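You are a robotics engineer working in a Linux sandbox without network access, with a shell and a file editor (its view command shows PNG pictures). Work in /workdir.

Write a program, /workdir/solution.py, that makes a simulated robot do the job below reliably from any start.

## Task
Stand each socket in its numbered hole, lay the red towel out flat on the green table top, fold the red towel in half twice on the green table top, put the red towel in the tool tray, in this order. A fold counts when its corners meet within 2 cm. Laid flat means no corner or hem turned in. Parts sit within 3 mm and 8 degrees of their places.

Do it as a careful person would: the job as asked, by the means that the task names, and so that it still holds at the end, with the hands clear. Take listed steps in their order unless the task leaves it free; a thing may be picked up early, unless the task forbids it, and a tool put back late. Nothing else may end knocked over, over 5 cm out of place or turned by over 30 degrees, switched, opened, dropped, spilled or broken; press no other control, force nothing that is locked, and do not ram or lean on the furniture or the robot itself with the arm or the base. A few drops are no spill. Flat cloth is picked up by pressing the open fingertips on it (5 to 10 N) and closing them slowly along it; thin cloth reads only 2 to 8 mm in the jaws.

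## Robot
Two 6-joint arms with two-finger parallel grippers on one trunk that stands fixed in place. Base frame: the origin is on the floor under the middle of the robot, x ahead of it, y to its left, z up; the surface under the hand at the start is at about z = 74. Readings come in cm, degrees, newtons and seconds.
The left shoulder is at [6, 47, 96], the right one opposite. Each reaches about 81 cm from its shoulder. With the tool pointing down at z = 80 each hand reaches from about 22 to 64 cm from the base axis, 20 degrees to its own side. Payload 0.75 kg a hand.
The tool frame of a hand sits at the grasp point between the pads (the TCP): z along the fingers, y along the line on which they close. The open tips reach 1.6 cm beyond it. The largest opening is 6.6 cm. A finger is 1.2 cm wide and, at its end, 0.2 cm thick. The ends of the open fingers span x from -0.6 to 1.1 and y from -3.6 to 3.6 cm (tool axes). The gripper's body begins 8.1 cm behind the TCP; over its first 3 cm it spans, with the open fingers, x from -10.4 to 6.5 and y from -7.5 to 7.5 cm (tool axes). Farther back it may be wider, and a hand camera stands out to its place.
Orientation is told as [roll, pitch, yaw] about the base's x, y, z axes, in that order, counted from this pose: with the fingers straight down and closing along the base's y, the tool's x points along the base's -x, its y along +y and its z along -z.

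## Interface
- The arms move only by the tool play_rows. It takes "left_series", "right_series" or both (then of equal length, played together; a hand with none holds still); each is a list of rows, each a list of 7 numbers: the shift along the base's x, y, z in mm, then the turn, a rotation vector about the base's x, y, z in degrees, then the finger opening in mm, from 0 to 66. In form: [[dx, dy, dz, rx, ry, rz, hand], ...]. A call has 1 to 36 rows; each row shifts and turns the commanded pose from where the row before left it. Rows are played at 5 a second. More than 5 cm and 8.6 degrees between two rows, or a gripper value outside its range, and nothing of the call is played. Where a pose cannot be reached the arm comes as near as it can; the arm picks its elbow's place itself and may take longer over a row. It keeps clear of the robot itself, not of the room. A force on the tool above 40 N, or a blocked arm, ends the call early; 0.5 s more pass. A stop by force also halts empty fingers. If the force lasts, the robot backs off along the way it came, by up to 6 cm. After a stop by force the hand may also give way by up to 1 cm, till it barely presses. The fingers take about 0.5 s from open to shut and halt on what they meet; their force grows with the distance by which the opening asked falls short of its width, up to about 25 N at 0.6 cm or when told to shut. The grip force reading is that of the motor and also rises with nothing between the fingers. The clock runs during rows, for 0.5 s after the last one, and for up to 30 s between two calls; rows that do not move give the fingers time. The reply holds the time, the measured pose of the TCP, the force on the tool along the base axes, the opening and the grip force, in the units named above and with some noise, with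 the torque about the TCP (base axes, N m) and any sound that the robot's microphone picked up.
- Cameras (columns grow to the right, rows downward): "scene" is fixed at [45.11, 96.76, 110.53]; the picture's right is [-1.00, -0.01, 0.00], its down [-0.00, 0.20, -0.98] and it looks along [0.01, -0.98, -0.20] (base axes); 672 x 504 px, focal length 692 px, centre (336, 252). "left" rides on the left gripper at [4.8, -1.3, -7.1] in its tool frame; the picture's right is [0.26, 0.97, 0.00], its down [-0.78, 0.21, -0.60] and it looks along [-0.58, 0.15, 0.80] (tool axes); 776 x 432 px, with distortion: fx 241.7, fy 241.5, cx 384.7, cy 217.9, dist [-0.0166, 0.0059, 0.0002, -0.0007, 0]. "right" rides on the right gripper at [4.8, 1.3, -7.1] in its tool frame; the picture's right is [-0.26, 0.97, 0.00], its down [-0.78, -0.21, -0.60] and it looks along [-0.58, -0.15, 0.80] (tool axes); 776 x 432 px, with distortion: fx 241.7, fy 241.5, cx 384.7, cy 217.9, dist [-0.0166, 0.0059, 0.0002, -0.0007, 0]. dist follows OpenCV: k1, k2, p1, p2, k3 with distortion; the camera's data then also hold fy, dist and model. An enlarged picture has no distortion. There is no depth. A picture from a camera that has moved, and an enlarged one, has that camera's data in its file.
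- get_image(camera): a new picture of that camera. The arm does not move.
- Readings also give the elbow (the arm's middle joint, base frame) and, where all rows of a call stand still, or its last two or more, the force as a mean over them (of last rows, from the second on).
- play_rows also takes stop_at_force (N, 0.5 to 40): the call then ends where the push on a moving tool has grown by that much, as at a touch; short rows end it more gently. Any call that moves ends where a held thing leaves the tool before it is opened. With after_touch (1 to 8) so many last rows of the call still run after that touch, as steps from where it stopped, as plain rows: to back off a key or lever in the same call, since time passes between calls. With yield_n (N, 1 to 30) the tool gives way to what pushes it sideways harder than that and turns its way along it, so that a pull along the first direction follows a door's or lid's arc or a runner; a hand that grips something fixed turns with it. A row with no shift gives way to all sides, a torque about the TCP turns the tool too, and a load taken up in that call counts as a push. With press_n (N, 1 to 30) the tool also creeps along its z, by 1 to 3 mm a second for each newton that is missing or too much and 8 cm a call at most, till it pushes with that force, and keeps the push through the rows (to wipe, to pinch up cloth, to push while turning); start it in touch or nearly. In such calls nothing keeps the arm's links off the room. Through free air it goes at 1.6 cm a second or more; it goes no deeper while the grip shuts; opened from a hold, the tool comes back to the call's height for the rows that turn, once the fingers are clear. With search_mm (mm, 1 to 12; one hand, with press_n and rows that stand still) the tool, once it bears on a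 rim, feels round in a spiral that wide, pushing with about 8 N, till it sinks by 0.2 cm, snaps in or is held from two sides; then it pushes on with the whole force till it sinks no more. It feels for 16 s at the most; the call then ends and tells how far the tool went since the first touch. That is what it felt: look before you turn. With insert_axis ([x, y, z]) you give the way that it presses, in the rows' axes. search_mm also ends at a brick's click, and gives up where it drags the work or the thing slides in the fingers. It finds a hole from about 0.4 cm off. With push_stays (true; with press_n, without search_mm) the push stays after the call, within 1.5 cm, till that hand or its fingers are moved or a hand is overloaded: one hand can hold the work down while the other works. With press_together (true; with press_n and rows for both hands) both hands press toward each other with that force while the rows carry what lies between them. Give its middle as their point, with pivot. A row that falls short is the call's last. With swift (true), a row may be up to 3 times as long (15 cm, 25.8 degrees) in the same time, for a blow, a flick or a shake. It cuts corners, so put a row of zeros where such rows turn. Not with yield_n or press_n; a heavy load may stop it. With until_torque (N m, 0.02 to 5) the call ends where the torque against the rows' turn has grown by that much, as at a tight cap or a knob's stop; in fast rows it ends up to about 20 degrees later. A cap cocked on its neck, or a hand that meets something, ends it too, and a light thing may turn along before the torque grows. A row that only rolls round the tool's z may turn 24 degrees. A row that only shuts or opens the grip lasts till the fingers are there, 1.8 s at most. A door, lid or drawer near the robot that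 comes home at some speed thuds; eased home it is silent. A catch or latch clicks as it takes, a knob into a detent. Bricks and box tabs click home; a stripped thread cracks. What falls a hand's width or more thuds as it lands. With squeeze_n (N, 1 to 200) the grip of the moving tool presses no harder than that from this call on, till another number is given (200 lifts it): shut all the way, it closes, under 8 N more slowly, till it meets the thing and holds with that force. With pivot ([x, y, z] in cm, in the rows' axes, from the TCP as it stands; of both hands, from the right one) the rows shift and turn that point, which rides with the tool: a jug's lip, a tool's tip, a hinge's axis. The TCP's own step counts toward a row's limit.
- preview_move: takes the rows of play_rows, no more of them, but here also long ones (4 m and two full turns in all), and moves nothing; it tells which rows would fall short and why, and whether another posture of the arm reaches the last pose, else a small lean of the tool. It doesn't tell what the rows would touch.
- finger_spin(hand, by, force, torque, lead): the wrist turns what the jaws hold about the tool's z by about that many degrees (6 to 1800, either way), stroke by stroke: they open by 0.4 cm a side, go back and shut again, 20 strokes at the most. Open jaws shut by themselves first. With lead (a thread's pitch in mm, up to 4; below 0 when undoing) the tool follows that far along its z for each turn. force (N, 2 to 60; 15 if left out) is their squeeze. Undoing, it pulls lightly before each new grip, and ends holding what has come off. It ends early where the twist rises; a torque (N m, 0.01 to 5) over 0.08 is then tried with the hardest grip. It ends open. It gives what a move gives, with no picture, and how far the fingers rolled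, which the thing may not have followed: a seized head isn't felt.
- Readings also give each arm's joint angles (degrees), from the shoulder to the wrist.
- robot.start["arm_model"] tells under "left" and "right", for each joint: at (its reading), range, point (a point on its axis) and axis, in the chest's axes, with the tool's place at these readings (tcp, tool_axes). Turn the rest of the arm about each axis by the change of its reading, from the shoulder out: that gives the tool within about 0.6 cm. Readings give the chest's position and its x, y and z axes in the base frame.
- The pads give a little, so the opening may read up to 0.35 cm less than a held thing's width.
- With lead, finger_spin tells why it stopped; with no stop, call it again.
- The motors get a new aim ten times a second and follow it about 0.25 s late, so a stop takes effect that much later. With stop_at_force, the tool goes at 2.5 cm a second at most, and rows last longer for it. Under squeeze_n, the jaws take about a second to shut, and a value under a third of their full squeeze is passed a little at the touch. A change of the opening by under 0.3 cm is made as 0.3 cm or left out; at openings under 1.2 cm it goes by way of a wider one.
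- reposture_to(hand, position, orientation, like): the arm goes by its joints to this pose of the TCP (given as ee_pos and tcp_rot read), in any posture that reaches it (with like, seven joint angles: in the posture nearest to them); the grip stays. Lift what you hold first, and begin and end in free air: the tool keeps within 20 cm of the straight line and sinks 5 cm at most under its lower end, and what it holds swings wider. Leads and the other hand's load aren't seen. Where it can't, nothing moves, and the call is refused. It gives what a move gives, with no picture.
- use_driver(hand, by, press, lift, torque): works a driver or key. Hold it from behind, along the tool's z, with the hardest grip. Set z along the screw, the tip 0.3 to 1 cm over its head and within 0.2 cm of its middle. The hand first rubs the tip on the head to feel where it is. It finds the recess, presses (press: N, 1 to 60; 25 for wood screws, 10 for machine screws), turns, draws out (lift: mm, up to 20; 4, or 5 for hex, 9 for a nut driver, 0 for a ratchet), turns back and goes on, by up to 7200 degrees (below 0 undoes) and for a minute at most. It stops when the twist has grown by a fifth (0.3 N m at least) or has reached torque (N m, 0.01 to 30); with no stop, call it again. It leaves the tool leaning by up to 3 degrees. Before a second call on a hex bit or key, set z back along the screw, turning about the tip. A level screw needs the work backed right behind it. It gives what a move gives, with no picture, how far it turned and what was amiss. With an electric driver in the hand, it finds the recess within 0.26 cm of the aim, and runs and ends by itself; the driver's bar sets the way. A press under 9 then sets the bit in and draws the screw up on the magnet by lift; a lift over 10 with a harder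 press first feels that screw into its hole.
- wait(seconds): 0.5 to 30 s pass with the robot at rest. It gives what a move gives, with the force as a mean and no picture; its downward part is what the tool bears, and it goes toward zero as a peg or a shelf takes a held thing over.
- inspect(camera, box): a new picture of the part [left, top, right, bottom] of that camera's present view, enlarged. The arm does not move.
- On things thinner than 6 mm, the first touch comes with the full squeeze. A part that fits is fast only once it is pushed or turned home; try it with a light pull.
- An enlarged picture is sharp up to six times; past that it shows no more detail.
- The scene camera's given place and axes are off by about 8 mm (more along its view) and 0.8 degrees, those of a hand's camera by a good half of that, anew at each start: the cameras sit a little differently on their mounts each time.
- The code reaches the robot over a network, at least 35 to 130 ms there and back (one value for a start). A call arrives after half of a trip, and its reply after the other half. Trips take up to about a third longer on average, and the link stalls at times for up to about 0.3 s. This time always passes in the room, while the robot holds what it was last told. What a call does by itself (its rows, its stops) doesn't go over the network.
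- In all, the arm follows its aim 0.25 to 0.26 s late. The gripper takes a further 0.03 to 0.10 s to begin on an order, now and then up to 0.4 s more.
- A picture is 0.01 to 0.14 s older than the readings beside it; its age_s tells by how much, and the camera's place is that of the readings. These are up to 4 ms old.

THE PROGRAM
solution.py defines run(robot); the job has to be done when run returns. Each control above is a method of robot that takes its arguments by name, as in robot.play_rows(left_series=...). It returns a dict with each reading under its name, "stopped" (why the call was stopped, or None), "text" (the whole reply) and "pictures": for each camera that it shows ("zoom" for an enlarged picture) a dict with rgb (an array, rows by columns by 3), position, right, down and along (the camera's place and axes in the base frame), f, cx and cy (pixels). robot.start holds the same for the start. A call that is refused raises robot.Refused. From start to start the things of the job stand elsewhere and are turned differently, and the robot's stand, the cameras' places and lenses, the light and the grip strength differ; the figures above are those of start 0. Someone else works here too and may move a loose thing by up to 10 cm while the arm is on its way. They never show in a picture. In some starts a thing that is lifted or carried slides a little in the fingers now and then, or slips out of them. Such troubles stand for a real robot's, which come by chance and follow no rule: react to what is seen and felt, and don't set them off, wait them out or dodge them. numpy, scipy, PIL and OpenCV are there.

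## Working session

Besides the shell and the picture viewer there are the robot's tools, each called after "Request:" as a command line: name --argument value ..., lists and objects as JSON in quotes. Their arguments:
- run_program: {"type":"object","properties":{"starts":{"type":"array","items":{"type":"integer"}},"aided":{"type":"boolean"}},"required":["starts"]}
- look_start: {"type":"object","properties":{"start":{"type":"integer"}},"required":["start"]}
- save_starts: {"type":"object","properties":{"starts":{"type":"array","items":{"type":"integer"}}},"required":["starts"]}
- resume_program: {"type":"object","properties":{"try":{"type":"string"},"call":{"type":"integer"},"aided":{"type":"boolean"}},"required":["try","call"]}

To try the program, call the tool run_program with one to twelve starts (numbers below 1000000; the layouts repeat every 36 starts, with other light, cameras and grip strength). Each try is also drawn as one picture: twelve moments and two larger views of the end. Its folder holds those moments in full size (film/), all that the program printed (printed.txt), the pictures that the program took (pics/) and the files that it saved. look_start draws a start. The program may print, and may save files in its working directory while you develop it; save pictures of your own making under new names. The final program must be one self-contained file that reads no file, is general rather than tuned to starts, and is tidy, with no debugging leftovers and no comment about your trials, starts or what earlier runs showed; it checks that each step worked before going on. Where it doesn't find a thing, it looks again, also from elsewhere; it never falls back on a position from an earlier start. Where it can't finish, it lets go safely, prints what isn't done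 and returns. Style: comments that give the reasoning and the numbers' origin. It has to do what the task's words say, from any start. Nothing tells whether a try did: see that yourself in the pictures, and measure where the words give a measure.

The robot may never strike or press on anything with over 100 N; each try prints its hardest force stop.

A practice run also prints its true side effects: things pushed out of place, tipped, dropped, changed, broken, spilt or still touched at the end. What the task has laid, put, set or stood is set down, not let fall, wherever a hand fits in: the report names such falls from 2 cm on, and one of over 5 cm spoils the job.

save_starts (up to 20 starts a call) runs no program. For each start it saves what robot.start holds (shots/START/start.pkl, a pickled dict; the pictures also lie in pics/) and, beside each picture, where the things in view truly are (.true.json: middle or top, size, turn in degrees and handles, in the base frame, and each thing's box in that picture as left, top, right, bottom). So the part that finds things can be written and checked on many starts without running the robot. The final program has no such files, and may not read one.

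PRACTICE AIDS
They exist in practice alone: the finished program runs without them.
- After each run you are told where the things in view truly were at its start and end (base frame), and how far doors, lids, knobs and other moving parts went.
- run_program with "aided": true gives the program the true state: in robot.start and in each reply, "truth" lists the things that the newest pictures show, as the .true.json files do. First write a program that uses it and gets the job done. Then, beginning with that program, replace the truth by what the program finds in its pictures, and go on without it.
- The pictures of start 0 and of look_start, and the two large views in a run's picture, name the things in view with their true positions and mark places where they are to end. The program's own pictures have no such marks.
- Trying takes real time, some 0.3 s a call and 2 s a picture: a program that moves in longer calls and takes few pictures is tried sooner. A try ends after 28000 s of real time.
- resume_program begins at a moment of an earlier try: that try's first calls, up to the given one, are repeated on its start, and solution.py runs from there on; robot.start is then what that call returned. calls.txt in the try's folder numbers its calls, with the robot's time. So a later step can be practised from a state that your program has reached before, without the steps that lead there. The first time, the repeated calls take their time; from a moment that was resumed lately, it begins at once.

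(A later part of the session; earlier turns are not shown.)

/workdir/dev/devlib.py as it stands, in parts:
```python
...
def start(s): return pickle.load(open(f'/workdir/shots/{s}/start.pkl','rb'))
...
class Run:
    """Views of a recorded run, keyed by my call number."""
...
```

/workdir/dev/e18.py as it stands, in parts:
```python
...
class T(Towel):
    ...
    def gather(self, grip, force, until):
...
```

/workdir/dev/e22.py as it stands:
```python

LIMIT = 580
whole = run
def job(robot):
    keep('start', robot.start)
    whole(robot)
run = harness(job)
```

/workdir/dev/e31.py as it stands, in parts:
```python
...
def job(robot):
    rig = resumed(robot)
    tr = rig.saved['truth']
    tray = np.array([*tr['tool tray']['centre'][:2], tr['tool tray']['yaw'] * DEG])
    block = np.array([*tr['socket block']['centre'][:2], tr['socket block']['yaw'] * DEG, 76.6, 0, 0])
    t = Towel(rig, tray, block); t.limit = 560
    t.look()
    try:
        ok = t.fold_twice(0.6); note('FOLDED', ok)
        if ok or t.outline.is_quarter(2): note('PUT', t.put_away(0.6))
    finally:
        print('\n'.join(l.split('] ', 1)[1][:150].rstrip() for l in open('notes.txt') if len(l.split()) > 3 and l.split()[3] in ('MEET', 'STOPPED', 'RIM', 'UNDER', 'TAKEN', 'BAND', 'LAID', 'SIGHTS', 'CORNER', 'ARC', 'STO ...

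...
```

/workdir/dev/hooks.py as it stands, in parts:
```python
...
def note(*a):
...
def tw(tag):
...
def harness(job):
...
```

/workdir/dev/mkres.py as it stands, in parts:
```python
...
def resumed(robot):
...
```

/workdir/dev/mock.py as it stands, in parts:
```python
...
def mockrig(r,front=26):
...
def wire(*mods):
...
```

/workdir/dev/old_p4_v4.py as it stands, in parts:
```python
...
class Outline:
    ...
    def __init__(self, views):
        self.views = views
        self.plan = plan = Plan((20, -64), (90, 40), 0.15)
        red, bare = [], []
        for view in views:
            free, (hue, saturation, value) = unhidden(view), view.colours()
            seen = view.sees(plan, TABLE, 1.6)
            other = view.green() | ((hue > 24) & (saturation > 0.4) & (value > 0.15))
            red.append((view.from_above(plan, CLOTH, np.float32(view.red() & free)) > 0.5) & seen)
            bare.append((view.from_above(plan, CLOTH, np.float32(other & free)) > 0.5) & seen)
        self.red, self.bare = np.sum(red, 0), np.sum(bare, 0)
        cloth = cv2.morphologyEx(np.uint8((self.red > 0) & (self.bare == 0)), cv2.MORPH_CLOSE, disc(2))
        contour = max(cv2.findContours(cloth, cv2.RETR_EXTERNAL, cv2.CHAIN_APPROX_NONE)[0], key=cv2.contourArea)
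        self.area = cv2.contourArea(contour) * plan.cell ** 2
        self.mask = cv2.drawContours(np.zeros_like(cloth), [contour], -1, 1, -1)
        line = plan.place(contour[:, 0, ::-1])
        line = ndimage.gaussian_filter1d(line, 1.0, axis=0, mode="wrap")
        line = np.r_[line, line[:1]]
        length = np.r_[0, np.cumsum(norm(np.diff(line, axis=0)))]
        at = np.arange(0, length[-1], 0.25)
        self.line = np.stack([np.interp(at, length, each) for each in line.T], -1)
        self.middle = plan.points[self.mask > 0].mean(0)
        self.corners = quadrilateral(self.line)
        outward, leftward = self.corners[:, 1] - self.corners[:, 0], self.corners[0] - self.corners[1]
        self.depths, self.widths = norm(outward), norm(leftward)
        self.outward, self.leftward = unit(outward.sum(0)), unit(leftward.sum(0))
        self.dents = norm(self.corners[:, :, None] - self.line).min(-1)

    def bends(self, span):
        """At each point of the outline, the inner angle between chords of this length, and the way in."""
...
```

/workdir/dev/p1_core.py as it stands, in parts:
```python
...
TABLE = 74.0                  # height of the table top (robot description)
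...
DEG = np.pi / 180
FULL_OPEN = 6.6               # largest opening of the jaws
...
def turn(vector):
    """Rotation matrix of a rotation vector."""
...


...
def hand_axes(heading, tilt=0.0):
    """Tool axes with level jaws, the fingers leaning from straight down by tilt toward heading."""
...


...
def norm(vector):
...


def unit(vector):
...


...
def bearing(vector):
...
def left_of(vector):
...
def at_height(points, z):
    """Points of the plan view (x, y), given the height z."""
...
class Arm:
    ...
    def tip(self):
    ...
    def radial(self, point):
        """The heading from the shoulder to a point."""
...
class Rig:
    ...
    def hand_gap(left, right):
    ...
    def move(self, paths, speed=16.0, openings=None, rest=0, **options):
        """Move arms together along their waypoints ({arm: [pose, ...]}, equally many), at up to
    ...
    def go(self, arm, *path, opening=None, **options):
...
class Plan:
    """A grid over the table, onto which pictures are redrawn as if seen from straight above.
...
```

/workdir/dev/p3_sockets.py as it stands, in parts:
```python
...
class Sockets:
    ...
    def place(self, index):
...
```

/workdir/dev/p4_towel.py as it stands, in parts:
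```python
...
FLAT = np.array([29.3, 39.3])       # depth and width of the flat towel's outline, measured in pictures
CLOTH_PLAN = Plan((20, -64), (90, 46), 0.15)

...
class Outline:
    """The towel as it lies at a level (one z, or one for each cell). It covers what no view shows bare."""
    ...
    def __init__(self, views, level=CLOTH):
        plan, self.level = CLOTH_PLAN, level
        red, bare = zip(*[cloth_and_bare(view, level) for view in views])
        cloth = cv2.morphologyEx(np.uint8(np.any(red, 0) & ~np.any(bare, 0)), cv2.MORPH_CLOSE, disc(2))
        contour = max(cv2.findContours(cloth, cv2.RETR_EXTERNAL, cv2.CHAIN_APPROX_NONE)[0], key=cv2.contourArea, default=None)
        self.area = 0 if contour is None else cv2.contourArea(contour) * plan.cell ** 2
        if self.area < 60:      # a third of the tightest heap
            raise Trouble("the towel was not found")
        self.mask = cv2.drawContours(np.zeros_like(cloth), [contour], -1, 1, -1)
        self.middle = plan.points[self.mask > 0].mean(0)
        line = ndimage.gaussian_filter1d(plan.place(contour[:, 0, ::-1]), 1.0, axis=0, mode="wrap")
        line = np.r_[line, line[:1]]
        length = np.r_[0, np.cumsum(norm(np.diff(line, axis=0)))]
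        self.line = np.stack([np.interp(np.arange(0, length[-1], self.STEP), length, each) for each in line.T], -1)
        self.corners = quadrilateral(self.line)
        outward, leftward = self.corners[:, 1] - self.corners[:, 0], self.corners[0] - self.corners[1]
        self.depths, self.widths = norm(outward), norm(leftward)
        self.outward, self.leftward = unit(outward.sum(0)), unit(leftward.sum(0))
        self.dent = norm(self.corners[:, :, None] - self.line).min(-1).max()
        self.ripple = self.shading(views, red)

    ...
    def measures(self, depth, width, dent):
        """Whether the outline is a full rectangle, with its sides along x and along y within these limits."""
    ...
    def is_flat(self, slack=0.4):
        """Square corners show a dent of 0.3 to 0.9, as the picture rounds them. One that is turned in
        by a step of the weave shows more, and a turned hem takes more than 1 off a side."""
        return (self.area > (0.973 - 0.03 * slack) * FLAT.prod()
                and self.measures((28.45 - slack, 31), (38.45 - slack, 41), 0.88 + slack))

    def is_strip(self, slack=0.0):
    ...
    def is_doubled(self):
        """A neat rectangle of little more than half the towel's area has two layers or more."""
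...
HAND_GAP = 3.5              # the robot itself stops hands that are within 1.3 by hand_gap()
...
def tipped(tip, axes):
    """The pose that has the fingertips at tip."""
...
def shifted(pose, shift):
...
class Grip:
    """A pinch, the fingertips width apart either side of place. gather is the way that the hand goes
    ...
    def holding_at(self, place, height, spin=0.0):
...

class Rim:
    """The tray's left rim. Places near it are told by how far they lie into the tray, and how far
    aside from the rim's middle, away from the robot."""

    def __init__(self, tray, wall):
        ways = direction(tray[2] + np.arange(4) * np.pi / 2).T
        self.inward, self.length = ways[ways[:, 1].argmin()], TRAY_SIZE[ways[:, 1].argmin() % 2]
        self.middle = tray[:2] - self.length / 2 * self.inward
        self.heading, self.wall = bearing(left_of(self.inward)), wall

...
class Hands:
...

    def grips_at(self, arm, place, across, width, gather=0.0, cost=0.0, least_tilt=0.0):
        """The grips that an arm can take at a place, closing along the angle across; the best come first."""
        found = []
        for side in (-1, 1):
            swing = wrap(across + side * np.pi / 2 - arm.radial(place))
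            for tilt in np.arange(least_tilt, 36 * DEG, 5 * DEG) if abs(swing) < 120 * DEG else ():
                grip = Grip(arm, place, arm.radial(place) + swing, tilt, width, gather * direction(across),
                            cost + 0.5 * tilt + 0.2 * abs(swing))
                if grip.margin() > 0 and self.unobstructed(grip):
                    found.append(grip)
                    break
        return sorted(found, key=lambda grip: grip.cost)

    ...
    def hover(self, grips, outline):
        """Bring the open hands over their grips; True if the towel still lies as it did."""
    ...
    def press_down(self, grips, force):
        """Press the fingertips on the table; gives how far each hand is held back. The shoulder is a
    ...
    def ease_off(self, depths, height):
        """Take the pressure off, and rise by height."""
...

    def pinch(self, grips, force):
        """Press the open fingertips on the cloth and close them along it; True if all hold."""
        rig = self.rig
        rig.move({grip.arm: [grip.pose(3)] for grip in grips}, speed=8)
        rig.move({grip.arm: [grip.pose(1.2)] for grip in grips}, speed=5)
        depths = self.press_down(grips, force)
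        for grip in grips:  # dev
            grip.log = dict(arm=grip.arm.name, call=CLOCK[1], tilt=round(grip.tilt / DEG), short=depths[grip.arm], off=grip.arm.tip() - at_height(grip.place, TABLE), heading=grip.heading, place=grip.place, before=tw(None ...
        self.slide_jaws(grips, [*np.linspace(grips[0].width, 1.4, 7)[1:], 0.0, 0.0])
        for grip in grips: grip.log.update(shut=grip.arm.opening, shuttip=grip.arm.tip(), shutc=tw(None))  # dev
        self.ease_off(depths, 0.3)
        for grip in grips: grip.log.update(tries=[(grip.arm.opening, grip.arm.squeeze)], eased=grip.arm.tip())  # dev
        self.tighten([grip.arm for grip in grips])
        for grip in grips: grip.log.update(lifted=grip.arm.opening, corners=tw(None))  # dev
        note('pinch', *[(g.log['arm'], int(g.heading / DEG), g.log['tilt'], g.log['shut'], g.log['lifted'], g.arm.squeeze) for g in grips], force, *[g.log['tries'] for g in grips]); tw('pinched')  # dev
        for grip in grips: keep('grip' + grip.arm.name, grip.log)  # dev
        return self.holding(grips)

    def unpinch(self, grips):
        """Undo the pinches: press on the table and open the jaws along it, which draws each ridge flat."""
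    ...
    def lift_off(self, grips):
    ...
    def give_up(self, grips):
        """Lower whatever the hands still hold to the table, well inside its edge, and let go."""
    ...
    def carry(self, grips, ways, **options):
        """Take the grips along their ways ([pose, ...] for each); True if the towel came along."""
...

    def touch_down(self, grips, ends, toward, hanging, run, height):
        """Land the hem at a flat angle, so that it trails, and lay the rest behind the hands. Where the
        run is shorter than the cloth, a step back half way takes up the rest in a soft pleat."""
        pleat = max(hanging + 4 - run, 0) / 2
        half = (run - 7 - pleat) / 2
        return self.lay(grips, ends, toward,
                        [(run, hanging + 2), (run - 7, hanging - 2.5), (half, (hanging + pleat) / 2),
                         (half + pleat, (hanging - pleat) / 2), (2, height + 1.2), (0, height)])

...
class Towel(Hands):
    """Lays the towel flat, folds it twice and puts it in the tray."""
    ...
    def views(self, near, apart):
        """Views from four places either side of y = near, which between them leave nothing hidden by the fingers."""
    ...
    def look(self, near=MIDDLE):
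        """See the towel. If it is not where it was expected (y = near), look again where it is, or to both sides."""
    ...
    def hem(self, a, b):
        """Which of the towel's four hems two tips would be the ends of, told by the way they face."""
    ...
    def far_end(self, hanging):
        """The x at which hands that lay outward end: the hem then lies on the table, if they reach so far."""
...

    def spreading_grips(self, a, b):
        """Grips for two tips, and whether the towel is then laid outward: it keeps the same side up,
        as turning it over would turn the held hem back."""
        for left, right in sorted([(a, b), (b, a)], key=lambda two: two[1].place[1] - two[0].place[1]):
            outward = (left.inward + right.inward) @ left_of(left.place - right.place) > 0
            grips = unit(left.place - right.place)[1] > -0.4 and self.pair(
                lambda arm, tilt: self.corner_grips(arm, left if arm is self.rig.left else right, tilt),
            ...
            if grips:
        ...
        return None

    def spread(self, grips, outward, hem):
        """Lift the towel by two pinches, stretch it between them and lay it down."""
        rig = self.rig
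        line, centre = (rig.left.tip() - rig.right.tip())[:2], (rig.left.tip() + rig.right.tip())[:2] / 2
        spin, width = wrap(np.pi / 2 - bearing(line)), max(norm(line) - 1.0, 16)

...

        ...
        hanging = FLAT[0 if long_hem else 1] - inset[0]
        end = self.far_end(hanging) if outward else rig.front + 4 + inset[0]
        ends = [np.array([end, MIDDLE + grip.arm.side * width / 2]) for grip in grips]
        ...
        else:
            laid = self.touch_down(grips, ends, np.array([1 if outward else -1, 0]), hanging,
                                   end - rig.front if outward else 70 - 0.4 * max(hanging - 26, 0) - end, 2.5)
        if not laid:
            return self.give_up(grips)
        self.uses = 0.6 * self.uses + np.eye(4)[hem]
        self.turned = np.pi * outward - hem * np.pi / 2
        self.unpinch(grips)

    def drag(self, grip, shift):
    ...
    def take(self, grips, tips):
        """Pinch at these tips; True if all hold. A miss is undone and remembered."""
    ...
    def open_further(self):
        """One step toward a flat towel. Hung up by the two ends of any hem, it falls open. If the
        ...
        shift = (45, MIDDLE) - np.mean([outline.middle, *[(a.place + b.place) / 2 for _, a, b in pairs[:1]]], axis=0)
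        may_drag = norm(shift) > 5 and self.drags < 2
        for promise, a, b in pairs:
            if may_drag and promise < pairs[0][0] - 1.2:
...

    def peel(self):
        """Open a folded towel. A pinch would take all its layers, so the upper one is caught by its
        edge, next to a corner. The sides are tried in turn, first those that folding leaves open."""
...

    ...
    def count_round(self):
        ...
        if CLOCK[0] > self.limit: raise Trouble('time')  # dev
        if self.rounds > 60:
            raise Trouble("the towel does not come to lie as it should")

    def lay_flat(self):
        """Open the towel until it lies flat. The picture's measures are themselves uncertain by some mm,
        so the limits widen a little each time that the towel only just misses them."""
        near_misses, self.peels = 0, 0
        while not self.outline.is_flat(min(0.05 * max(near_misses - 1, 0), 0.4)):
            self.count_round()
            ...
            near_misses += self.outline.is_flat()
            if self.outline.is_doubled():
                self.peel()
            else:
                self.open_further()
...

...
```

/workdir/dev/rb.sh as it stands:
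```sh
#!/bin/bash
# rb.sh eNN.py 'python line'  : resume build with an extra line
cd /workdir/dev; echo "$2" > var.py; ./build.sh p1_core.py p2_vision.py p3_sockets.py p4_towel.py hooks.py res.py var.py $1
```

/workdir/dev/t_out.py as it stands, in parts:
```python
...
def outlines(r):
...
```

```bash
cd /workdir/dev && python3 - <<'P'
s=open('p4_towel.py').read()
def rep(a,b,n=1):
    global s
    assert s.count(a)==n,(a,s.count(a))
    s=s.replace(a,b)
rep("""        self.dent = norm(self.corners[:, :, None] - self.line).min(-1).max()
""","""        self.dents = norm(self.corners[:, :, None] - self.line).min(-1)
        self.dent = self.dents.max()
""")
rep('''        """Square corners show a dent of 0.3 to 0.9, as the picture rounds them. One that is turned in
        by a step of the weave shows more, and a turned hem takes more than 1 off a side."""
        return (self.area > (0.973 - 0.03 * slack) * FLAT.prod()
                and self.measures((28.45 - slack, 31), (38.45 - slack, 41), 0.88 + slack))
''','''        """Square corners show a dent of 0.3 to 1.2, as the picture rounds them and the hems curve. One that is
        turned in by a step of the weave shows 1.4 or more, and a turned hem takes more than 1 off a side."""
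        return (self.area > (0.973 - 0.03 * slack) * FLAT.prod()
                and self.measures((28.45 - slack, 31), (38.45 - slack, 41), 1.1 + slack / 2))

    def is_eared(self):
        """Whether the towel lies open and crosswise, but for a corner that is turned in."""
        return self.dent > EAR and self.area > 0.92 * FLAT.prod() and self.measures((26.5, 32), (36.5, 42), 7)
''')
rep("""CLOTH_PLAN = Plan(""","""EAR = 1.3                           # a corner that is dented by more than this is turned in
CLOTH_PLAN = Plan(""")
rep('''class Rim:
''','''class Stroke(Grip):
    """An open hand that strokes from place, all the way of gather. It leans back by 25 degrees,
    so that only one fingertip touches, and goes ahead like a spatula."""

    def pose(self, height, gathered=0.0):
        axes = turn(-25 * DEG * at_height(left_of(unit(self.gather)), 0)) @ hand_axes(self.heading, self.tilt)
        upward = axes[:, 1] * np.sign(axes[2, 1])
        return tipped(at_height(self.place + gathered * self.gather, TABLE + height) + self.width / 2 * upward, axes)


class Rim:
''')
rep("""gather=0.0, cost=0.0, least_tilt=0.0):""","""gather=0.0, cost=0.0, least_tilt=0.0, kind=Grip):""")
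rep("""                grip = Grip(arm, place, arm.radial(place) + swing,""","""                grip = kind(arm, place, arm.radial(place) + swing,""")
rep('''    def pinch(self, grips, force):
        """Press the open fingertips on the cloth and close them along it; True if all hold."""
        rig = self.rig
        rig.move({grip.arm: [grip.pose(3)] for grip in grips}, speed=8)
        rig.move({grip.arm: [grip.pose(1.2)] for grip in grips}, speed=5)
        depths''','''    def come_down(self, grips):
        for height, speed in ((3, 8), (1.2, 5)):
            self.rig.move({grip.arm: [grip.pose(height)] for grip in grips}, speed=speed)

    def pinch(self, grips, force):
        """Press the open fingertips on the cloth and close them along it; True if all hold."""
        self.come_down(grips)
        depths''')
rep('''    def spreading_grips(self, a, b):
        """Grips for two tips, and whether the towel is then laid outward: it keeps the same side up,
        as turning it over would turn the held hem back."""
''','''    def spreading_grips(self, a, b, overturn=False):
        """Grips for two tips, and whether the towel is then laid outward: as a rule it keeps the same
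        side up, as turning it over turns the held hem back."""
''')
rep("""            outward = (left.inward + right.inward) @ left_of(left.place - right.place) > 0
""","""            outward = bool((left.inward + right.inward) @ left_of(left.place - right.place) > 0) != overturn
""")
rep('''    def spread(self, grips, outward, hem):
        """Lift the towel by two pinches, stretch it between them and lay it down."""
        rig = self.rig
''','''    def spread(self, grips, outward, hem, overturn=False):
        """Lift the towel by two pinches, stretch it between them and lay it down; True if that is done."""
        rig, toward = self.rig, np.array([1 if outward else -1, 0])
''')
rep("""ends, np.array([1 if outward else -1, 0]), hanging,
""","""ends, toward, hanging,
""")
rep('''        if not laid:
            return self.give_up(grips)
        self.uses = 0.6 * self.uses + np.eye(4)[hem]
        self.turned = np.pi * outward - hem * np.pi / 2
        self.unpinch(grips)
''','''        if laid and overturn:
            # Turned back by a wide, soft fold, the held hem takes no crease and falls open at the next lift.
            laid = self.carry(grips, [[grip.holding_at(end - back * toward, height) for back, height in ((3.5, 4), (7, 2.5))]
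                                      for grip, end in zip(grips, ends)], speed=5)
        if not laid:
            return self.give_up(grips)
        self.uses = 0.6 * self.uses + np.eye(4)[hem]
        self.turned = np.pi * outward - hem * np.pi / 2
        self.unpinch(grips)
        return True
''')
rep('''        may_drag = norm(shift) > 5 and self.drags < 2
''','''        # A corner at the table's edge cannot be pinched, and has to come in.
        short = max([self.rig.front + 3 - tip.place[0] for _, a, b in pairs[:1] for tip in (a, b)], default=0)
        if short > 0:
            shift[0] = max(shift[0], short + 5)
        may_drag = norm(shift) > 5 and self.drags < 2
''')
rep('''    def peel(self):
''','''    def stroke_out(self, side, end):
        """Stroke a corner ([left, right][near, far]) that is turned in on top outward, while the other hand
        holds the towel down in line with the stroke. The corner's tip lies twice its dent inside its place."""
        rig, outline = self.rig, self.outline
        arm, other = rig.arms[side], rig.arms[1 - side]
        corner, dent = outline.corners[side, end], outline.dents[side, end]
        along, across = -arm.side * outline.leftward, (1 - 2 * end) * outline.outward
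        flap, anchor = corner + 1.5 * dent * unit(along + across), corner + 33 * along + 14 * across
        way = unit(flap - anchor)
        strokes = self.grips_at(arm, flap - (dent / 2 + 3) * way, bearing(way), FULL_OPEN, 2 * dent + 4.5, kind=Stroke)
        holds = [grip for tilt in (0, 20 * DEG) for grip in self.grips_at(other, anchor, other.radial(anchor) + np.pi / 2, 4.0, least_tilt=tilt)]
        note('STROKE', side, end, corner, dent, len(strokes), len(holds))  # dev
        for stroke, hold in itertools.product(strokes, holds):
            if rig.hand_gap(stroke.pose(0), hold.pose(0)) > HAND_GAP:
                if self.hover([stroke, hold], outline):
                    self.come_down([stroke, hold])
                    depths = {**self.press_down([hold], 9.0), **self.press_down([stroke], 3.5)}
                    note('PRESSED', arm.tip(), arm.force, other.tip(), other.force); rig.look(arm); tw('pressed')  # dev
                    rig.go(arm, shifted(arm.pose(), at_height(stroke.gather, 0)), speed=4, rest=1)
                    note('STROKED', arm.tip(), arm.force, other.tip(), other.force); rig.look(arm); tw('stroked')  # dev
                    self.ease_off(depths, 4)
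                    self.lift_off([stroke, hold])
                return

    def bring_out_ear(self, overturn):
        """A creased corner does not fall open by its own weight, and has to be stroked out. Where it is
        tucked under, the towel is first turned over by the hem across from it."""
        end = self.outline.dents.max(0).argmax()
        if overturn:
            tips = [min(self.outline.tips(), key=lambda tip: norm(tip.place - corner)) for corner in self.outline.corners[:, 1 - end]]
            chosen = self.spreading_grips(*tips, overturn)
            note('OVERTURN', end, bool(chosen))  # dev
            if not chosen:
                return self.open_further()
            if not (self.take(chosen[0], tips) and self.spread(*chosen, self.hem(*tips), overturn)):
                return None
            self.look()
            end = 1 - end
        for side in np.flatnonzero(self.outline.dents[:, end] > EAR):
            self.stroke_out(side, end)

    def peel(self):
''')
rep('''        near_misses, self.peels = 0, 0
''','''        near_misses, ears, self.peels = 0, 0, 0
        ears = getattr(self, 'ears0', 0)  # dev
''')
rep('''            if self.outline.is_doubled():
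                self.peel()
''','''            ears += self.outline.is_eared()
            if self.outline.is_doubled():
                self.peel()
            elif self.outline.is_eared() and ears % 3 != 1:
                self.bring_out_ear(overturn=ears % 3 == 2)
''')
open('p4_towel.py','w').write(s)
P
grep -n "OUTLINE\|CHOSEN\|seen" ../runs/061_start177/notes.txt | cut -c1-260 | tail -24; cat x12.py; cat mock.py
```

```text
97:[c166 t224 w536] CHOSEN 3.52 [ 42.81 -13.84] 0.12 1 [56.84 21.49] -0.00 2 best 3.52 hem 2 [0. 0. 0. 0.]
108:[c195 t271 w732] OUTLINE area 1115 middle [42.8   1.51] [29.13 29.17] [38.63 40.14] 5.66 None
109:[c195 t271 w732] seen 75.90 [[28.2, -16.5, 75.0], [51.0, -12.1, 74.1], [59.7, 20.1, 74.4], [30.6, 22.0, 74.1]] 0.96
110:[c195 t271 w732] CHOSEN 5.74 [ 27.44 -17.05] 0.08 0 [30.26 21.6 ] 0.21 3 best 5.74 hem 0 [0. 0. 1. 0.]
121:[c223 t320 w848] OUTLINE area 1137 middle [41.87  2.08] [28.93 29.36] [39.5  39.53] 4.11 None
122:[c223 t320 w848] seen 75.10 [[27.8, -17.0, 74.5], [52.5, -11.6, 74.1], [57.0, 22.1, 74.4], [27.7, 22.1, 74.1]] 0.97
123:[c223 t320 w848] CHOSEN 3.43 [ 27.1  -17.34] -0.01 0 [27.8  21.78] 0.12 3 best 4.02 hem 0 [1.  0.  0.6 0. ]
134:[c251 t368 w972] OUTLINE area 1133 middle [42.7  0.8] [29.24 29.34] [39.46 39.63] 4.40 None
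135:[c251 t368 w972] seen 75.50 [[30.9, -15.9, 74.1], [53.3, -12.7, 74.1], [57.4, 20.9, 74.4], [28.1, 20.1, 74.3]] 0.98
136:[c251 t368 w972] CHOSEN 3.83 [56.76 20.47] 0.03 2 [27.84 19.92] 0.22 3 best 3.83 hem 3 [1.6  0.   0.36 0.  ]
147:[c279 t419 w1117] OUTLINE area 1029 middle [45.01  0.  ] [35.12 35.51] [29.68 29.67] 3.17 None
148:[c279 t419 w1117] seen 77.10 [[61.9, -15.0, 74.1], [58.5, 10.3, 74.3], [28.8, 16.7, 74.1], [26.7, -11.9, 74.3]] 0.89
149:[c279 t419 w1117] CHOSEN 1.56 [ 26.06 -12.1 ] 0.20 3 [28.35 16.07] 0.06 2 best 1.56 hem 3 [0.96 0.   0.22 1.  ]
160:[c306 t467 w1250] OUTLINE area 1077 middle [45.94 -0.35] [37.28 36.61] [29.51 29.77] 3.19 None
161:[c306 t467 w1250] seen 75.80 [[63.9, -14.9, 74.1], [60.2, 10.6, 74.4], [28.3, 14.5, 74.1], [28.3, -14.6, 74.2]] 0.93
162:[c306 t467 w1250] CHOSEN 1.93 [ 27.76 -14.92] 0.40 3 [ 63.17 -15.15] 0.72 0 best 1.93 hem 0 [0.58 0.   0.13 1.6 ]
173:[c333 t517 w1375] OUTLINE area 1116 middle [42.26 -0.35] [28.88 29.26] [38.62 39.59] 3.74 None
174:[c333 t517 w1375] seen 75.30 [[30.0, -20.0, 74.1], [54.7, -13.2, 74.4], [55.1, 20.8, 74.1], [26.0, 16.5, 74.4]] 0.96
175:[c333 t517 w1375] CHOSEN 2.54 [ 58.3  -13.85] 1.64 None [54.55 20.06] 0.22 2 best 2.54 hem 2 [1.35 0.   0.08 0.96]
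186:[c361 t562 w1520] OUTLINE area 1099 middle [44.23 -1.43] [29.17 27.82] [39.06 38.75] 2.27 None
187:[c361 t562 w1520] seen 75.90 [[32.2, -21.6, 74.1], [57.0, -15.1, 74.3], [58.1, 19.7, 74.2], [28.8, 16.2, 74.3]] 0.94
188:[c361 t562 w1520] CHOSEN 2.67 [ 31.68 -21.56] 0.58 0 [28.43 15.84] 0.11 3 best 2.67 hem 0 [0.81 0.   1.05 0.58]
199:[c389 t611 w1656] OUTLINE area 1159 middle [42.18  1.09] [29.57 29.54] [39.68 39.12] 2.66 None
200:[c389 t611 w1656] seen 75.00 [[28.2, -18.9, 74.1], [54.6, -13.9, 74.1], [57.6, 21.3, 74.2], [28.0, 20.7, 74.2]] 1.00
from mock import *
wire(p4_towel); p4_towel.meet=lambda t:None; p4_towel.TRUTH={}
r=Run('055_start138'); rig=mockrig(r,26)
for a in rig.arms: a.squeeze=25
t=Towel(rig,np.array([40.1,-48.1,1.57]),np.array([70,-45,1.0,76.6])); Outline.has_moved=lambda s,v: False
O=outlines(r); rim=t.rim; t.stretch=lambda g: 35.0
seq=iter([(3.4,-6.),None,(2.3,-7.),(2.3,-7.)]); Rim.end_in=lambda s,v: next(seq)
Towel.hem_stays=lambda s: False
def home(): t.views(1,16)
t.outline=Outline(O[0][1]); print(t.outline.is_flat(0)); home(); print(t.fold_lengthwise()); home(); t.open_further(); home()
t.outline=Outline(O[1][1],rim.draped()); print(t.outline.is_strip(),rim.bears(t.outline)); t.fold_crosswise(*t.take_at_rim()); home(); t.peel(); home()
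t.outline=Outline(O[2][1],rim.draped()); print(t.outline.is_quarter(),rim.bears(t.outline)); print(t.stow(*t.take_at_rim())); home(); t.peel()
from t_out import *
import p4_towel, hooks, sys
np.set_printoptions(precision=1,suppress=True,linewidth=200)
class Rob:
    last={'left_gripper_force':0,'right_gripper_force':0}
    def get_image(s,**k): pass
def mockrig(r,front=26):
    rig=r.rig; rig.front=front; rig.wall=-63.6; rig.robot=Rob(); rig.n=0
    def play(rows,openings,**o):
        for arm in rows:
            aim=rows[arm][-1][1]
            for st,a in rows[arm]:
                assert norm(st[:3])<=50 and norm(st[3:])<=8.6,(arm.name,st)
                if a is not None:
                    m=arm.margin(arm.forward(a[0]+arm.errors[:6]))
                    if m<-3*DEG: print('   margin',arm.name,m/DEG,arm.forward(a[0])[0]); break
            if aim is not None: arm.read,arm.lead=aim
            arm.asked=openings[arm][-1]; arm.opening=max(arm.asked,0.25)
        rig.n+=len(rows[arm])/5+0.6
        g=rig.hand_gap(rig.left.pose(),rig.right.pose())
        if g<2: print('   gap',g)
        return True
    rig.play=play; rig.look=lambda arm: None
    return rig
def wire(*mods):
    for m in mods:
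        for k in ('keep','tw','label','CLOCK'): setattr(m,k,getattr(hooks,k))
        m.note=lambda *a: print(*['%.2f'%x if isinstance(x,float) else x for x in a])
    hooks.note=lambda *a: None
```

```bash
cd /workdir/dev && cat > x14.py <<'P'
from mock import *
wire(p4_towel); p4_towel.meet=lambda t:None; p4_towel.TRUTH={}
r=Run('061_start177'); rig=mockrig(r,26)
for a in rig.arms: a.squeeze=25; a.force=np.zeros(3)
t=Towel(rig,np.array([40.1,-48.1,1.57]),np.array([70,-45,1.0,76.6])); Outline.has_moved=lambda s,v: False
O=outlines(r); t.stretch=lambda g: 33.0
t.look=lambda: t.views(1,16)
for c,v in O:
    o=Outline(v)
    print(c,o.area,o.dents.ravel(),o.is_eared())
    if o.is_eared():
        t.outline=o; t.views(1,16); t.bring_out_ear(True); t.views(1,16)
        for side in (0,1):
            for end in (0,1): t.stroke_out(side,end); t.views(1,16)
P
time python3 x14.py 2>&1 | grep -v PRESSED | grep -v STROKED | cut -c1-170 | head -70
cat > e32.py <<'P'
from p4_towel import *  # dev
from hooks import *  # dev

def job(robot):
    rig = resumed(robot)
    tr = rig.saved['truth']
    tray = np.array([*tr['tool tray']['centre'][:2], tr['tool tray']['yaw'] * DEG])
    block = np.array([*tr['socket block']['centre'][:2], tr['socket block']['yaw'] * DEG, 76.6, 0, 0])
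    t = Towel(rig, tray, block); t.limit = robot.start['t'] + 160 + V if 0 else rig.saved['t0'] + 160 + V; t.ears0 = 1
    t.look()
    try:
        t.lay_flat()
    finally:
        print('\n'.join(l.split('] ', 1)[1][:170].rstrip() for l in open('notes.txt') if len(l.split()) > 3 and l.split()[3] in ('STOPPED', 'OUTLINE', 'seen', 'OVERTURN', 'STROKE', 'PRESSED', 'STROKED', 'stroked', 'CHOSEN', 'FLAT', 'KEY', 'HOVER')))

run = harness(job)
P
sed -i "s/t.limit = robot.start\['t'\] + 160 + V if 0 else rig.saved\['t0'\] + 160 + V/t.limit = t0 + 160 + V/; s/^    rig = resumed(robot)/    t0 = robot.start['t']; rig = resumed(robot)/" e32.py; python3 mkres.py 061_start177:223; ./rb.sh e32.py 'V=95'
```

```text
126 338.23125 [ 2.4  0.6 17.5  0.1] False
146 684.9675 [3.8 0.4 3.6 1.3] False
166 665.87625 [2.7 1.2 0.6 1.1] False
195 1115.9775 [0.3 0.2 0.2 5.7] True
OVERTURN 1 True
pinch ('left', 40, 0, 0.25, 0.25, 25) ('right', 130, 0, 0.25, 0.25, 25) 6.00 [(0.25, 25)] [(0.25, 25)]
spread True 3 44 134
eased 33.00 44.33 0.25 0.25
STROKE 0 0 [29.8 21.6] 0.34 2 2
STROKE 0 1 [58.9 19.8] 0.19 1 2
STROKE 1 0 [ 27. -17.] 0.23 0 2
STROKE 1 1 [ 56.  -20.3] 5.66 1 2
223 1137.555 [0.3 0.  0.2 4.1] True
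OVERTURN 1 True
pinch ('left', -137, 0, 0.25, 0.25, 25) ('right', 130, 0, 0.25, 0.25, 25) 6.00 [(0.25, 25)] [(0.25, 25)]
spread True 0 -137 130
eased 33.00 44.16 0.25 0.25
STROKE 0 0 [27.5 21.8] 0.28 2 2
STROKE 0 1 [56.4 21.5] 0.03 1 2
STROKE 1 0 [ 27.5 -17.7] 0.17 2 1
STROKE 1 1 [ 56.9 -18.1] 4.11 1 2
251 1133.3587499999999 [0.2 0.1 2.1 4.4] True
OVERTURN 1 True
pinch ('left', -136, 0, 0.25, 0.25, 25) ('right', 124, 0, 0.25, 0.25, 25) 6.00 [(0.25, 25)] [(0.25, 25)]
spread True -4 -141 119
eased 33.00 43.47 0.25 0.25
STROKE 1 0 [ 28.7 -19.6] 2.12 2 2
STROKE 0 0 [27.7 19.9] 0.19 2 2
STROKE 0 1 [56.9 20.5] 0.12 1 2
STROKE 1 0 [ 28.7 -19.6] 2.12 2 2
STROKE 1 1 [ 58.1 -19.1] 4.40 1 2
279 1029.83625 [0.2 3.2 1.1 1. ] False
306 1077.2437499999999 [1.  3.2 0.3 0.9] False
333 1116.495 [1.1 0.7 0.9 3.7] True
OVERTURN 1 True
pinch ('left', -121, 0, 0.25, 0.25, 25) ('right', 137, 0, 0.25, 0.25, 25) 6.00 [(0.25, 25)] [(0.25, 25)]
spread True -5 -127 132
eased 33.00 43.44 0.25 0.25
STROKE 0 0 [26.3 17.5] 1.06 0 2
STROKE 0 1 [55.1 20.5] 0.65 1 2
STROKE 1 0 [ 29.4 -21. ] 0.89 2 1
STROKE 1 1 [ 58.6 -19. ] 3.74 1 2
361 1099.15875 [0.3 0.1 1.1 2.3] True
OVERTURN 1 True
pinch ('left', -126, 0, 0.25, 0.25, 25) ('right', -42, 0, 0.25, 0.25, 25) 6.00 [(0.25, 25)] [(0.25, 25)]
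spread True -4 -131 -46
eased 33.00 43.90 0.25 0.25
STROKE 0 0 [28.6 16.2] 0.26 2 2
STROKE 0 1 [57.6 19.1] 0.08 1 2
STROKE 1 0 [ 31.6 -22.7] 1.09 2 2
STROKE 1 1 [ 59.3 -19.6] 2.27 1 2
389 1159.7962499999999 [0.3 0.1 0.3 2.7] True
OVERTURN 1 True
pinch ('left', -132, 0, 0.25, 0.25, 25) ('right', 138, 0, 0.25, 0.25, 25) 6.00 [(0.25, 25)] [(0.25, 25)]
spread True 0 -131 139
eased 33.00 44.35 0.25 0.25
STROKE 0 0 [27.5 20.6] 0.28 2 2
STROKE 0 1 [57.1 20.7] 0.11 1 2
STROKE 1 0 [ 27.5 -19.1] 0.32 2 1
STROKE 1 1 [ 57.  -18.4] 2.66 1 2
061_start177:223 221 320.4 [[27.8, -17.0, 74.5], [52.5, -11.6, 74.1], [57.0, 22.1, 74.4], [27.7, 22.1, 74.1]]
2585 lines
real	0m12.169s
user	0m10.772s
sys	0m1.528s
```

```bash
cd /workdir/dev && python3 - <<'P'
s=open('p4_towel.py').read()
a="end = self.far_end(hanging) if outward"
assert a in s
s=s.replace(a,"end = self.far_end(hanging + 2.5 * overturn) if outward")
open('p4_towel.py','w').write(s)
P
./rb.sh e32.py 'V=95'
```

```text
2585 lines
```

Request:
resume_program --try "061_start177" --call 223 --aided true

```text
start 177: the program ran to its end; ended at 434 s after 69 calls; force stops 0; side effects: none; picture: runs/062_start177/film.png
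truly, at the start (base frame, cm): socket block middle [68.8, -44.8, 75.3], turned -124.0 degrees; thirteen millimetre socket middle [47.3, -55.3, 76.3], turned -92.0 degrees; seventeen millimetre socket middle [37.3, -39.5, 76.3], turned -92.0 degrees; nineteen millimetre socket middle [42.5, -47.6, 76.3], turned -92.0 degrees; twenty-two millimetre socket middle [36.8, -55.0, 76.3], turned -92.0 degrees; twenty-seven millimetre socket middle [47.8, -40.3, 76.3], turned -92.0 degrees; red towel middle [53.5, -19.0, 75.7], its own corners [[49.7, -20.4, 74.1], [47.7, -30.1, 77.6], [59.2, -31.3, 74.1], [62.8, -9.8, 74.1]], 31% lying open; green table top top [60.0, 7.7, 74.0], turned 90.0 degrees; tray top [42.5, -48.1, 74.4], turned -92.0 degrees; tool tray middle [42.5, -48.1, 75.1], turned -92.0 degrees
truly, at the end (base frame, cm): socket block middle [68.4, -44.8, 75.3], turned -124.0 degrees; thirteen millimetre socket middle [74.5, -37.2, 76.9], turned -24.0 degrees; seventeen millimetre socket middle [72.1, -40.5, 76.9], turned -43.0 degrees; nineteen millimetre socket middle [69.7, -44.2, 76.9], turned -135.0 degrees; twenty-two millimetre socket middle [67.0, -48.2, 76.9], turned -33.0 degrees; twenty-seven millimetre socket middle [64.1, -52.6, 76.9], turned -82.0 degrees; red towel middle [42.9, 1.5, 74.1], its own corners [[57.6, -18.3, 74.1], [27.9, -17.0, 74.3], [28.3, 21.6, 74.4], [57.2, 20.1, 74.1]], 99% lying open; green table top top [60.0, 7.7, 74.0], turned 90.0 degrees; tray top [42.5, -48.1, 74.4], turned -92.0 degrees
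OUTLINE area 1138 middle [41.89  2.09] [28.96 29.37] [39.54 39.55] 4.15 None
seen 75.10 [[27.8, -17.0, 74.5], [52.5, -11.6, 74.1], [57.0, 22.1, 74.4], [27.7, 22.1, 74.1]] 0.97
OVERTURN 1 True
OUTLINE area 732 middle [39.52  3.05] [16.86 20.25] [38.76 40.47] 0.96 None
seen 76.20 [[40.5, -17.3, 74.4], [29.2, -14.1, 74.7], [32.5, 24.7, 74.1], [40.7, 21.7, 74.3]] 0.64
OUTLINE area 733 middle [39.51  3.02] [16.95 20.27] [38.83 40.45] 0.98 None
seen 76.20 [[40.5, -17.3, 74.4], [29.2, -14.1, 74.7], [32.5, 24.7, 74.1], [40.7, 21.7, 74.3]] 0.64
CHOSEN 4.01 [ 28.57 -14.56] 0.18 1 [32.29 24.28] -0.12 2 best 4.01 hem 2 [1. 0. 0. 0.]
OUTLINE area 1139 middle [42.38  0.95] [29.1  29.08] [39.71 38.73] 0.73 0
seen 75.00 [[57.6, -18.3, 74.1], [27.9, -17.0, 74.3], [28.3, 21.6, 74.4], [57.2, 20.1, 74.1]] 0.99
FLAT
calls 69 t 434.3 wall 1088
```

```bash
cd /workdir/dev && cut -c1-230 ../runs/062_start177/notes.txt; python3 t_seq.py 2 700 062_177:0-4
```

```text
[c0 t0 w733] RESUMED 061_start177 221
[c0 t0 w733] wall -64.75 24.50
[c6 t327 w746] OUTLINE area 1138 middle [41.89  2.09] [28.96 29.37] [39.54 39.55] 4.15 None
[c6 t327 w746] seen 75.10 [[27.8, -17.0, 74.5], [52.5, -11.6, 74.1], [57.0, 22.1, 74.4], [27.7, 22.1, 74.1]] 0.97
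[c6 t327 w746] OVERTURN 1 True
[c15 t342 w783] pinch ('left', -136, 0, 0.3, 0.24, 30.8) ('right', 129, 0, 0.22, 0.22, 30.9) 6.00 [(0.3, 3.7)] [(0.22, 31.4)]
[c15 t342 w783] pinched 77.70 [[33.5, -12.9, 74.1], [51.8, -11.4, 74.1], [56.9, 22.2, 74.4], [32.4, 17.3, 74.1]] 0.86
[c15 t342 w783] spread True 0 -136 129
[c20 t350 w817] eased 29.87 40.88 0.24 0.22
[c20 t350 w817] taut 101.10 [[42.3, -14.6, 97.1], [41.4, -13.9, 76.0], [48.4, 22.4, 77.6], [41.9, 16.8, 96.6]] 0.20
[c21 t354 w828] hanging 102.80 [[21.5, -14.8, 98.7], [21.3, -14.3, 77.5], [27.2, 22.4, 79.3], [21.0, 16.6, 98.3]] 0.20
[c23 t361 w860] down 78.60 [[53.8, -14.9, 75.0], [31.6, -15.4, 75.0], [35.9, 23.8, 74.1], [53.1, 16.8, 74.2]] 0.75
[c26 t366 w881] pressed 77.20 [[48.0, -13.9, 74.2], [32.1, -15.6, 75.2], [36.5, 23.7, 74.1], [47.1, 16.4, 74.2]] 0.64
[c27 t368 w889] opened 75.70 [[40.2, -17.7, 74.3], [29.4, -14.1, 74.7], [32.4, 24.7, 74.1], [40.9, 21.9, 74.5]] 0.63
[c28 t370 w893] left 76.20 [[40.5, -17.3, 74.4], [29.2, -14.1, 74.7], [32.5, 24.7, 74.1], [40.7, 21.7, 74.3]] 0.64
[c35 t378 w906] OUTLINE area 732 middle [39.52  3.05] [16.86 20.25] [38.76 40.47] 0.96 None
[c35 t378 w906] seen 76.20 [[40.5, -17.3, 74.4], [29.2, -14.1, 74.7], [32.5, 24.7, 74.1], [40.7, 21.7, 74.3]] 0.64
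[c41 t385 w919] OUTLINE area 733 middle [39.51  3.02] [16.95 20.27] [38.83 40.45] 0.98 None
[c41 t385 w919] seen 76.20 [[40.5, -17.3, 74.4], [29.2, -14.1, 74.7], [32.5, 24.7, 74.1], [40.7, 21.7, 74.3]] 0.64
[c41 t385 w919] CHOSEN 4.01 [ 28.57 -14.56] 0.18 1 [32.29 24.28] -0.12 2 best 4.01 hem 2 [1. 0. 0. 0.]
[c50 t399 w960] pinch ('left', 38, 0, 0.27, 0.22, 31.1) ('right', 128, 0, 0.27, 0.24, 31.1) 6.00 [(0.27, 3.5)] [(0.27, 11.0)]
[c50 t399 w960] pinched 77.40 [[41.1, -16.5, 74.4], [34.3, -9.2, 74.7], [37.2, 19.9, 74.1], [40.6, 21.0, 74.8]] 0.55
[c50 t399 w960] spread False 4 42 133
[c55 t408 w1007] eased 29.49 40.83 0.22 0.24
[c55 t408 w1007] taut 101.80 [[54.1, -18.3, 76.4], [48.8, -13.8, 99.0], [49.7, 17.8, 98.6], [53.2, 20.2, 76.9]] 0.18
[c56 t411 w1023] hanging 100.70 [[73.0, -18.6, 77.1], [69.4, -13.3, 98.0], [69.3, 17.4, 97.8], [71.6, 19.9, 76.4]] 0.17
[c58 t418 w1054] down 78.90 [[58.6, -18.7, 74.1], [33.0, -14.0, 76.1], [33.8, 18.1, 75.6], [58.0, 20.0, 74.1]] 0.89
[c60 t421 w1065] pressed 77.00 [[59.3, -18.9, 74.1], [34.5, -12.7, 74.2], [35.2, 17.2, 74.1], [58.7, 20.1, 74.1]] 0.88
[c61 t423 w1072] opened 75.00 [[57.8, -18.3, 74.1], [28.3, -17.4, 74.3], [28.5, 22.3, 74.1], [57.2, 20.0, 74.1]] 0.97
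[c62 t425 w1075] left 75.00 [[57.6, -18.3, 74.1], [27.9, -17.0, 74.3], [28.3, 21.6, 74.4], [57.2, 20.1, 74.1]] 0.99
[c69 t434 w1088] OUTLINE area 1139 middle [42.38  0.95] [29.1  29.08] [39.71 38.73] 0.73 0
[c69 t434 w1088] seen 75.00 [[57.6, -18.3, 74.1], [27.9, -17.0, 74.3], [28.3, 21.6, 74.4], [57.2, 20.1, 74.1]] 0.99
[c69 t434 w1088] FLAT
```

View /workdir/v/a.jpg

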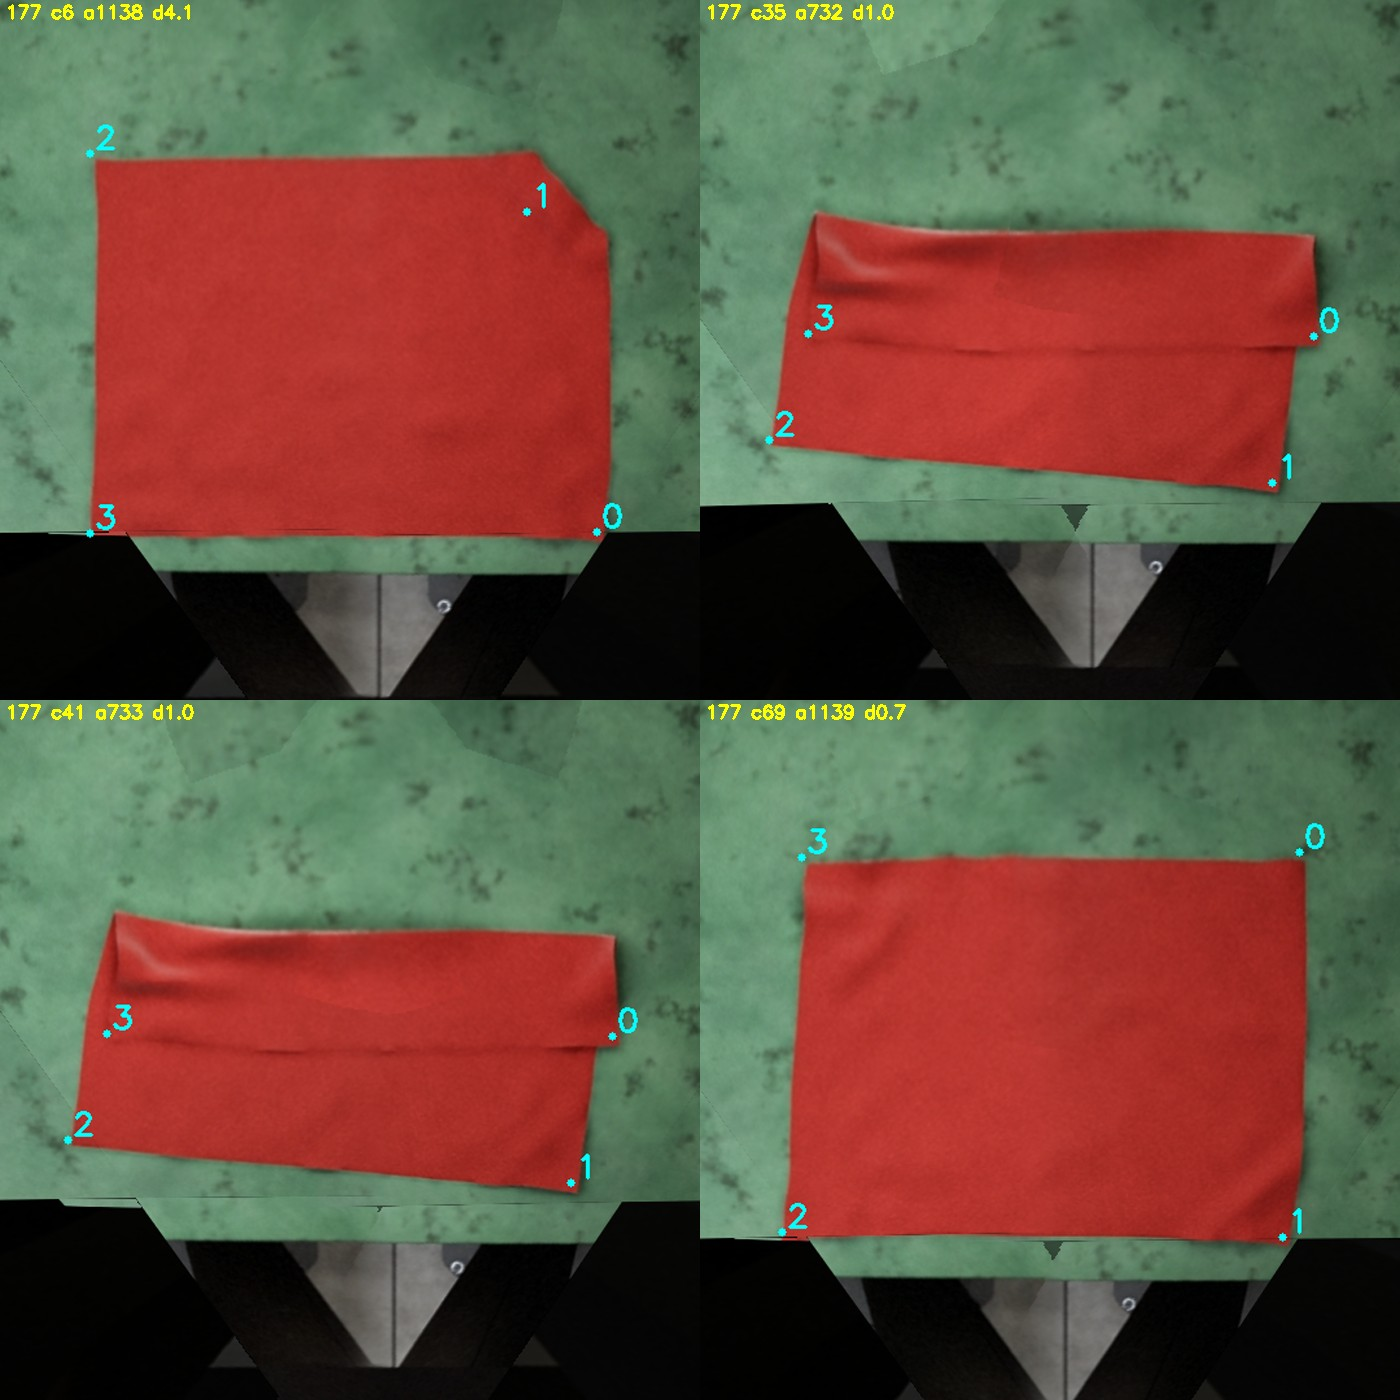

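```bash
cd /workdir/dev && python3 - <<'P'
s=open('p4_towel.py').read()
a=s.index("    def bring_out_ear(self, overturn):"); b=s.index("    def peel(self):")
s=s[:a]+'''    def overturn(self):
        """Turn the towel over by the hem across from its worst corner. A corner that is creased
        downward gets tucked under each time that it lands; creased upward, it can lie open."""
        corners = self.outline.corners[:, self.outline.dents.max(0).argmin()]
        tips = [min(self.outline.tips(), key=lambda tip: norm(tip.place - corner)) for corner in corners]
        chosen = self.spreading_grips(*tips, overturn=True)
        note('OVERTURN', bool(chosen))  # dev
        if not chosen:
            self.open_further()
        elif self.take(chosen[0], tips):
            self.spread(*chosen, self.hem(*tips), overturn=True)

'''+s[b:]
def rep(a,b,n=1):
    global s
    assert s.count(a)==n,(a,s.count(a))
    s=s.replace(a,b)
rep('''            elif self.outline.is_eared() and ears % 3 != 1:
                self.bring_out_ear(overturn=ears % 3 == 2)
''','''            elif self.outline.is_eared() and ears % 3 == 2:
                self.overturn()
            elif self.outline.is_eared() and ears % 3 == 0:
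                for corner in np.argwhere(self.outline.dents > EAR):
                    self.stroke_out(*corner)
''')
rep('''        so the limits widen a little each time that the towel only just misses them."""''','''        so the limits widen a little each time that the towel only just misses them. Against a corner
        that is turned in, laying anew, turning over and stroking are tried in turn."""''')
rep("stretch it between them and lay it down; True if that is done.","stretch it between them and lay it down.")
rep('''        self.unpinch(grips)
        return True

    def drag(''','''        self.unpinch(grips)

    def drag(''')
rep("        ears = getattr(self, 'ears0', 0)  # dev\n","        ears = self.__dict__.pop('ears0', 0)  # dev\n")
rep("self.rounds > 60","self.rounds > 100")
open('p4_towel.py','w').write(s)
P
sed -i 's/t.bring_out_ear(True)/t.overturn()/' x14.py; python3 x14.py 2>&1 | grep -v PRESSED | grep -v STROKED | cut -c1-150 | sed -n 4,14p; python3 x12.py | tail -5 | cut -c1-150; grep -n "TRUTH\|truth" p1_core.py p2_vision.py p3_sockets.py p4_towel.py p5_main.py | cut -c1-260
```

```text
195 1115.9775 [0.3 0.2 0.2 5.7] True
OVERTURN True
pinch ('left', 40, 0, 0.25, 0.25, 25) ('right', 130, 0, 0.25, 0.25, 25) 6.00 [(0.25, 25)] [(0.25, 25)]
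spread True 3 44 134
eased 33.00 44.33 0.25 0.25
STROKE 0 0 [29.8 21.6] 0.34 2 2
STROKE 0 1 [58.9 19.8] 0.19 1 2
STROKE 1 0 [ 27. -17.] 0.23 0 2
STROKE 1 1 [ 56.  -20.3] 5.66 1 2
223 1137.555 [0.3 0.  0.2 4.1] True
OVERTURN True
STOWED [ 40.1 -52.9  75.9] 0.25 6.28 None
None
PEEL right [-1  0] [ 32.6 -20.4]
pinch ('right', 89, 0, 0.25, 0.25, 25) 4.00 [(0.25, 25)]
TRAIL right
p3_sockets.py:459:            if index in self.empty: note('NOT PLACED', index, self.arm.opening, TRUTH.get(['thirteen', 'seventeen', 'nineteen', 'twenty-two', 'twenty-seven'][index] + ' millimetre socket'))  # dev
p3_sockets.py:564:        note('LYING', lying, yaw, TRUTH.get(['thirteen', 'seventeen', 'nineteen', 'twenty-two', 'twenty-seven'][index] + ' millimetre socket'))  # dev
p4_towel.py:901:        note('TRAY', TRUTH.get('tool tray', {}).get('centre'))  # dev
p4_towel.py:903:        note('STOWED', arm.tip(), arm.opening, roll, TRUTH.get('tool tray', {}).get('centre')); tw('down')  # dev
```

```bash
cd /workdir/dev && cp p4_towel.py p4_towel_063.py && sed -i 's/^LIMIT = .*/LIMIT = 1100/' e22.py && ./build.sh p1_core.py p2_vision.py p3_sockets.py p4_towel.py hooks.py p5_main.py e22.py
```

```text
2610 lines
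```

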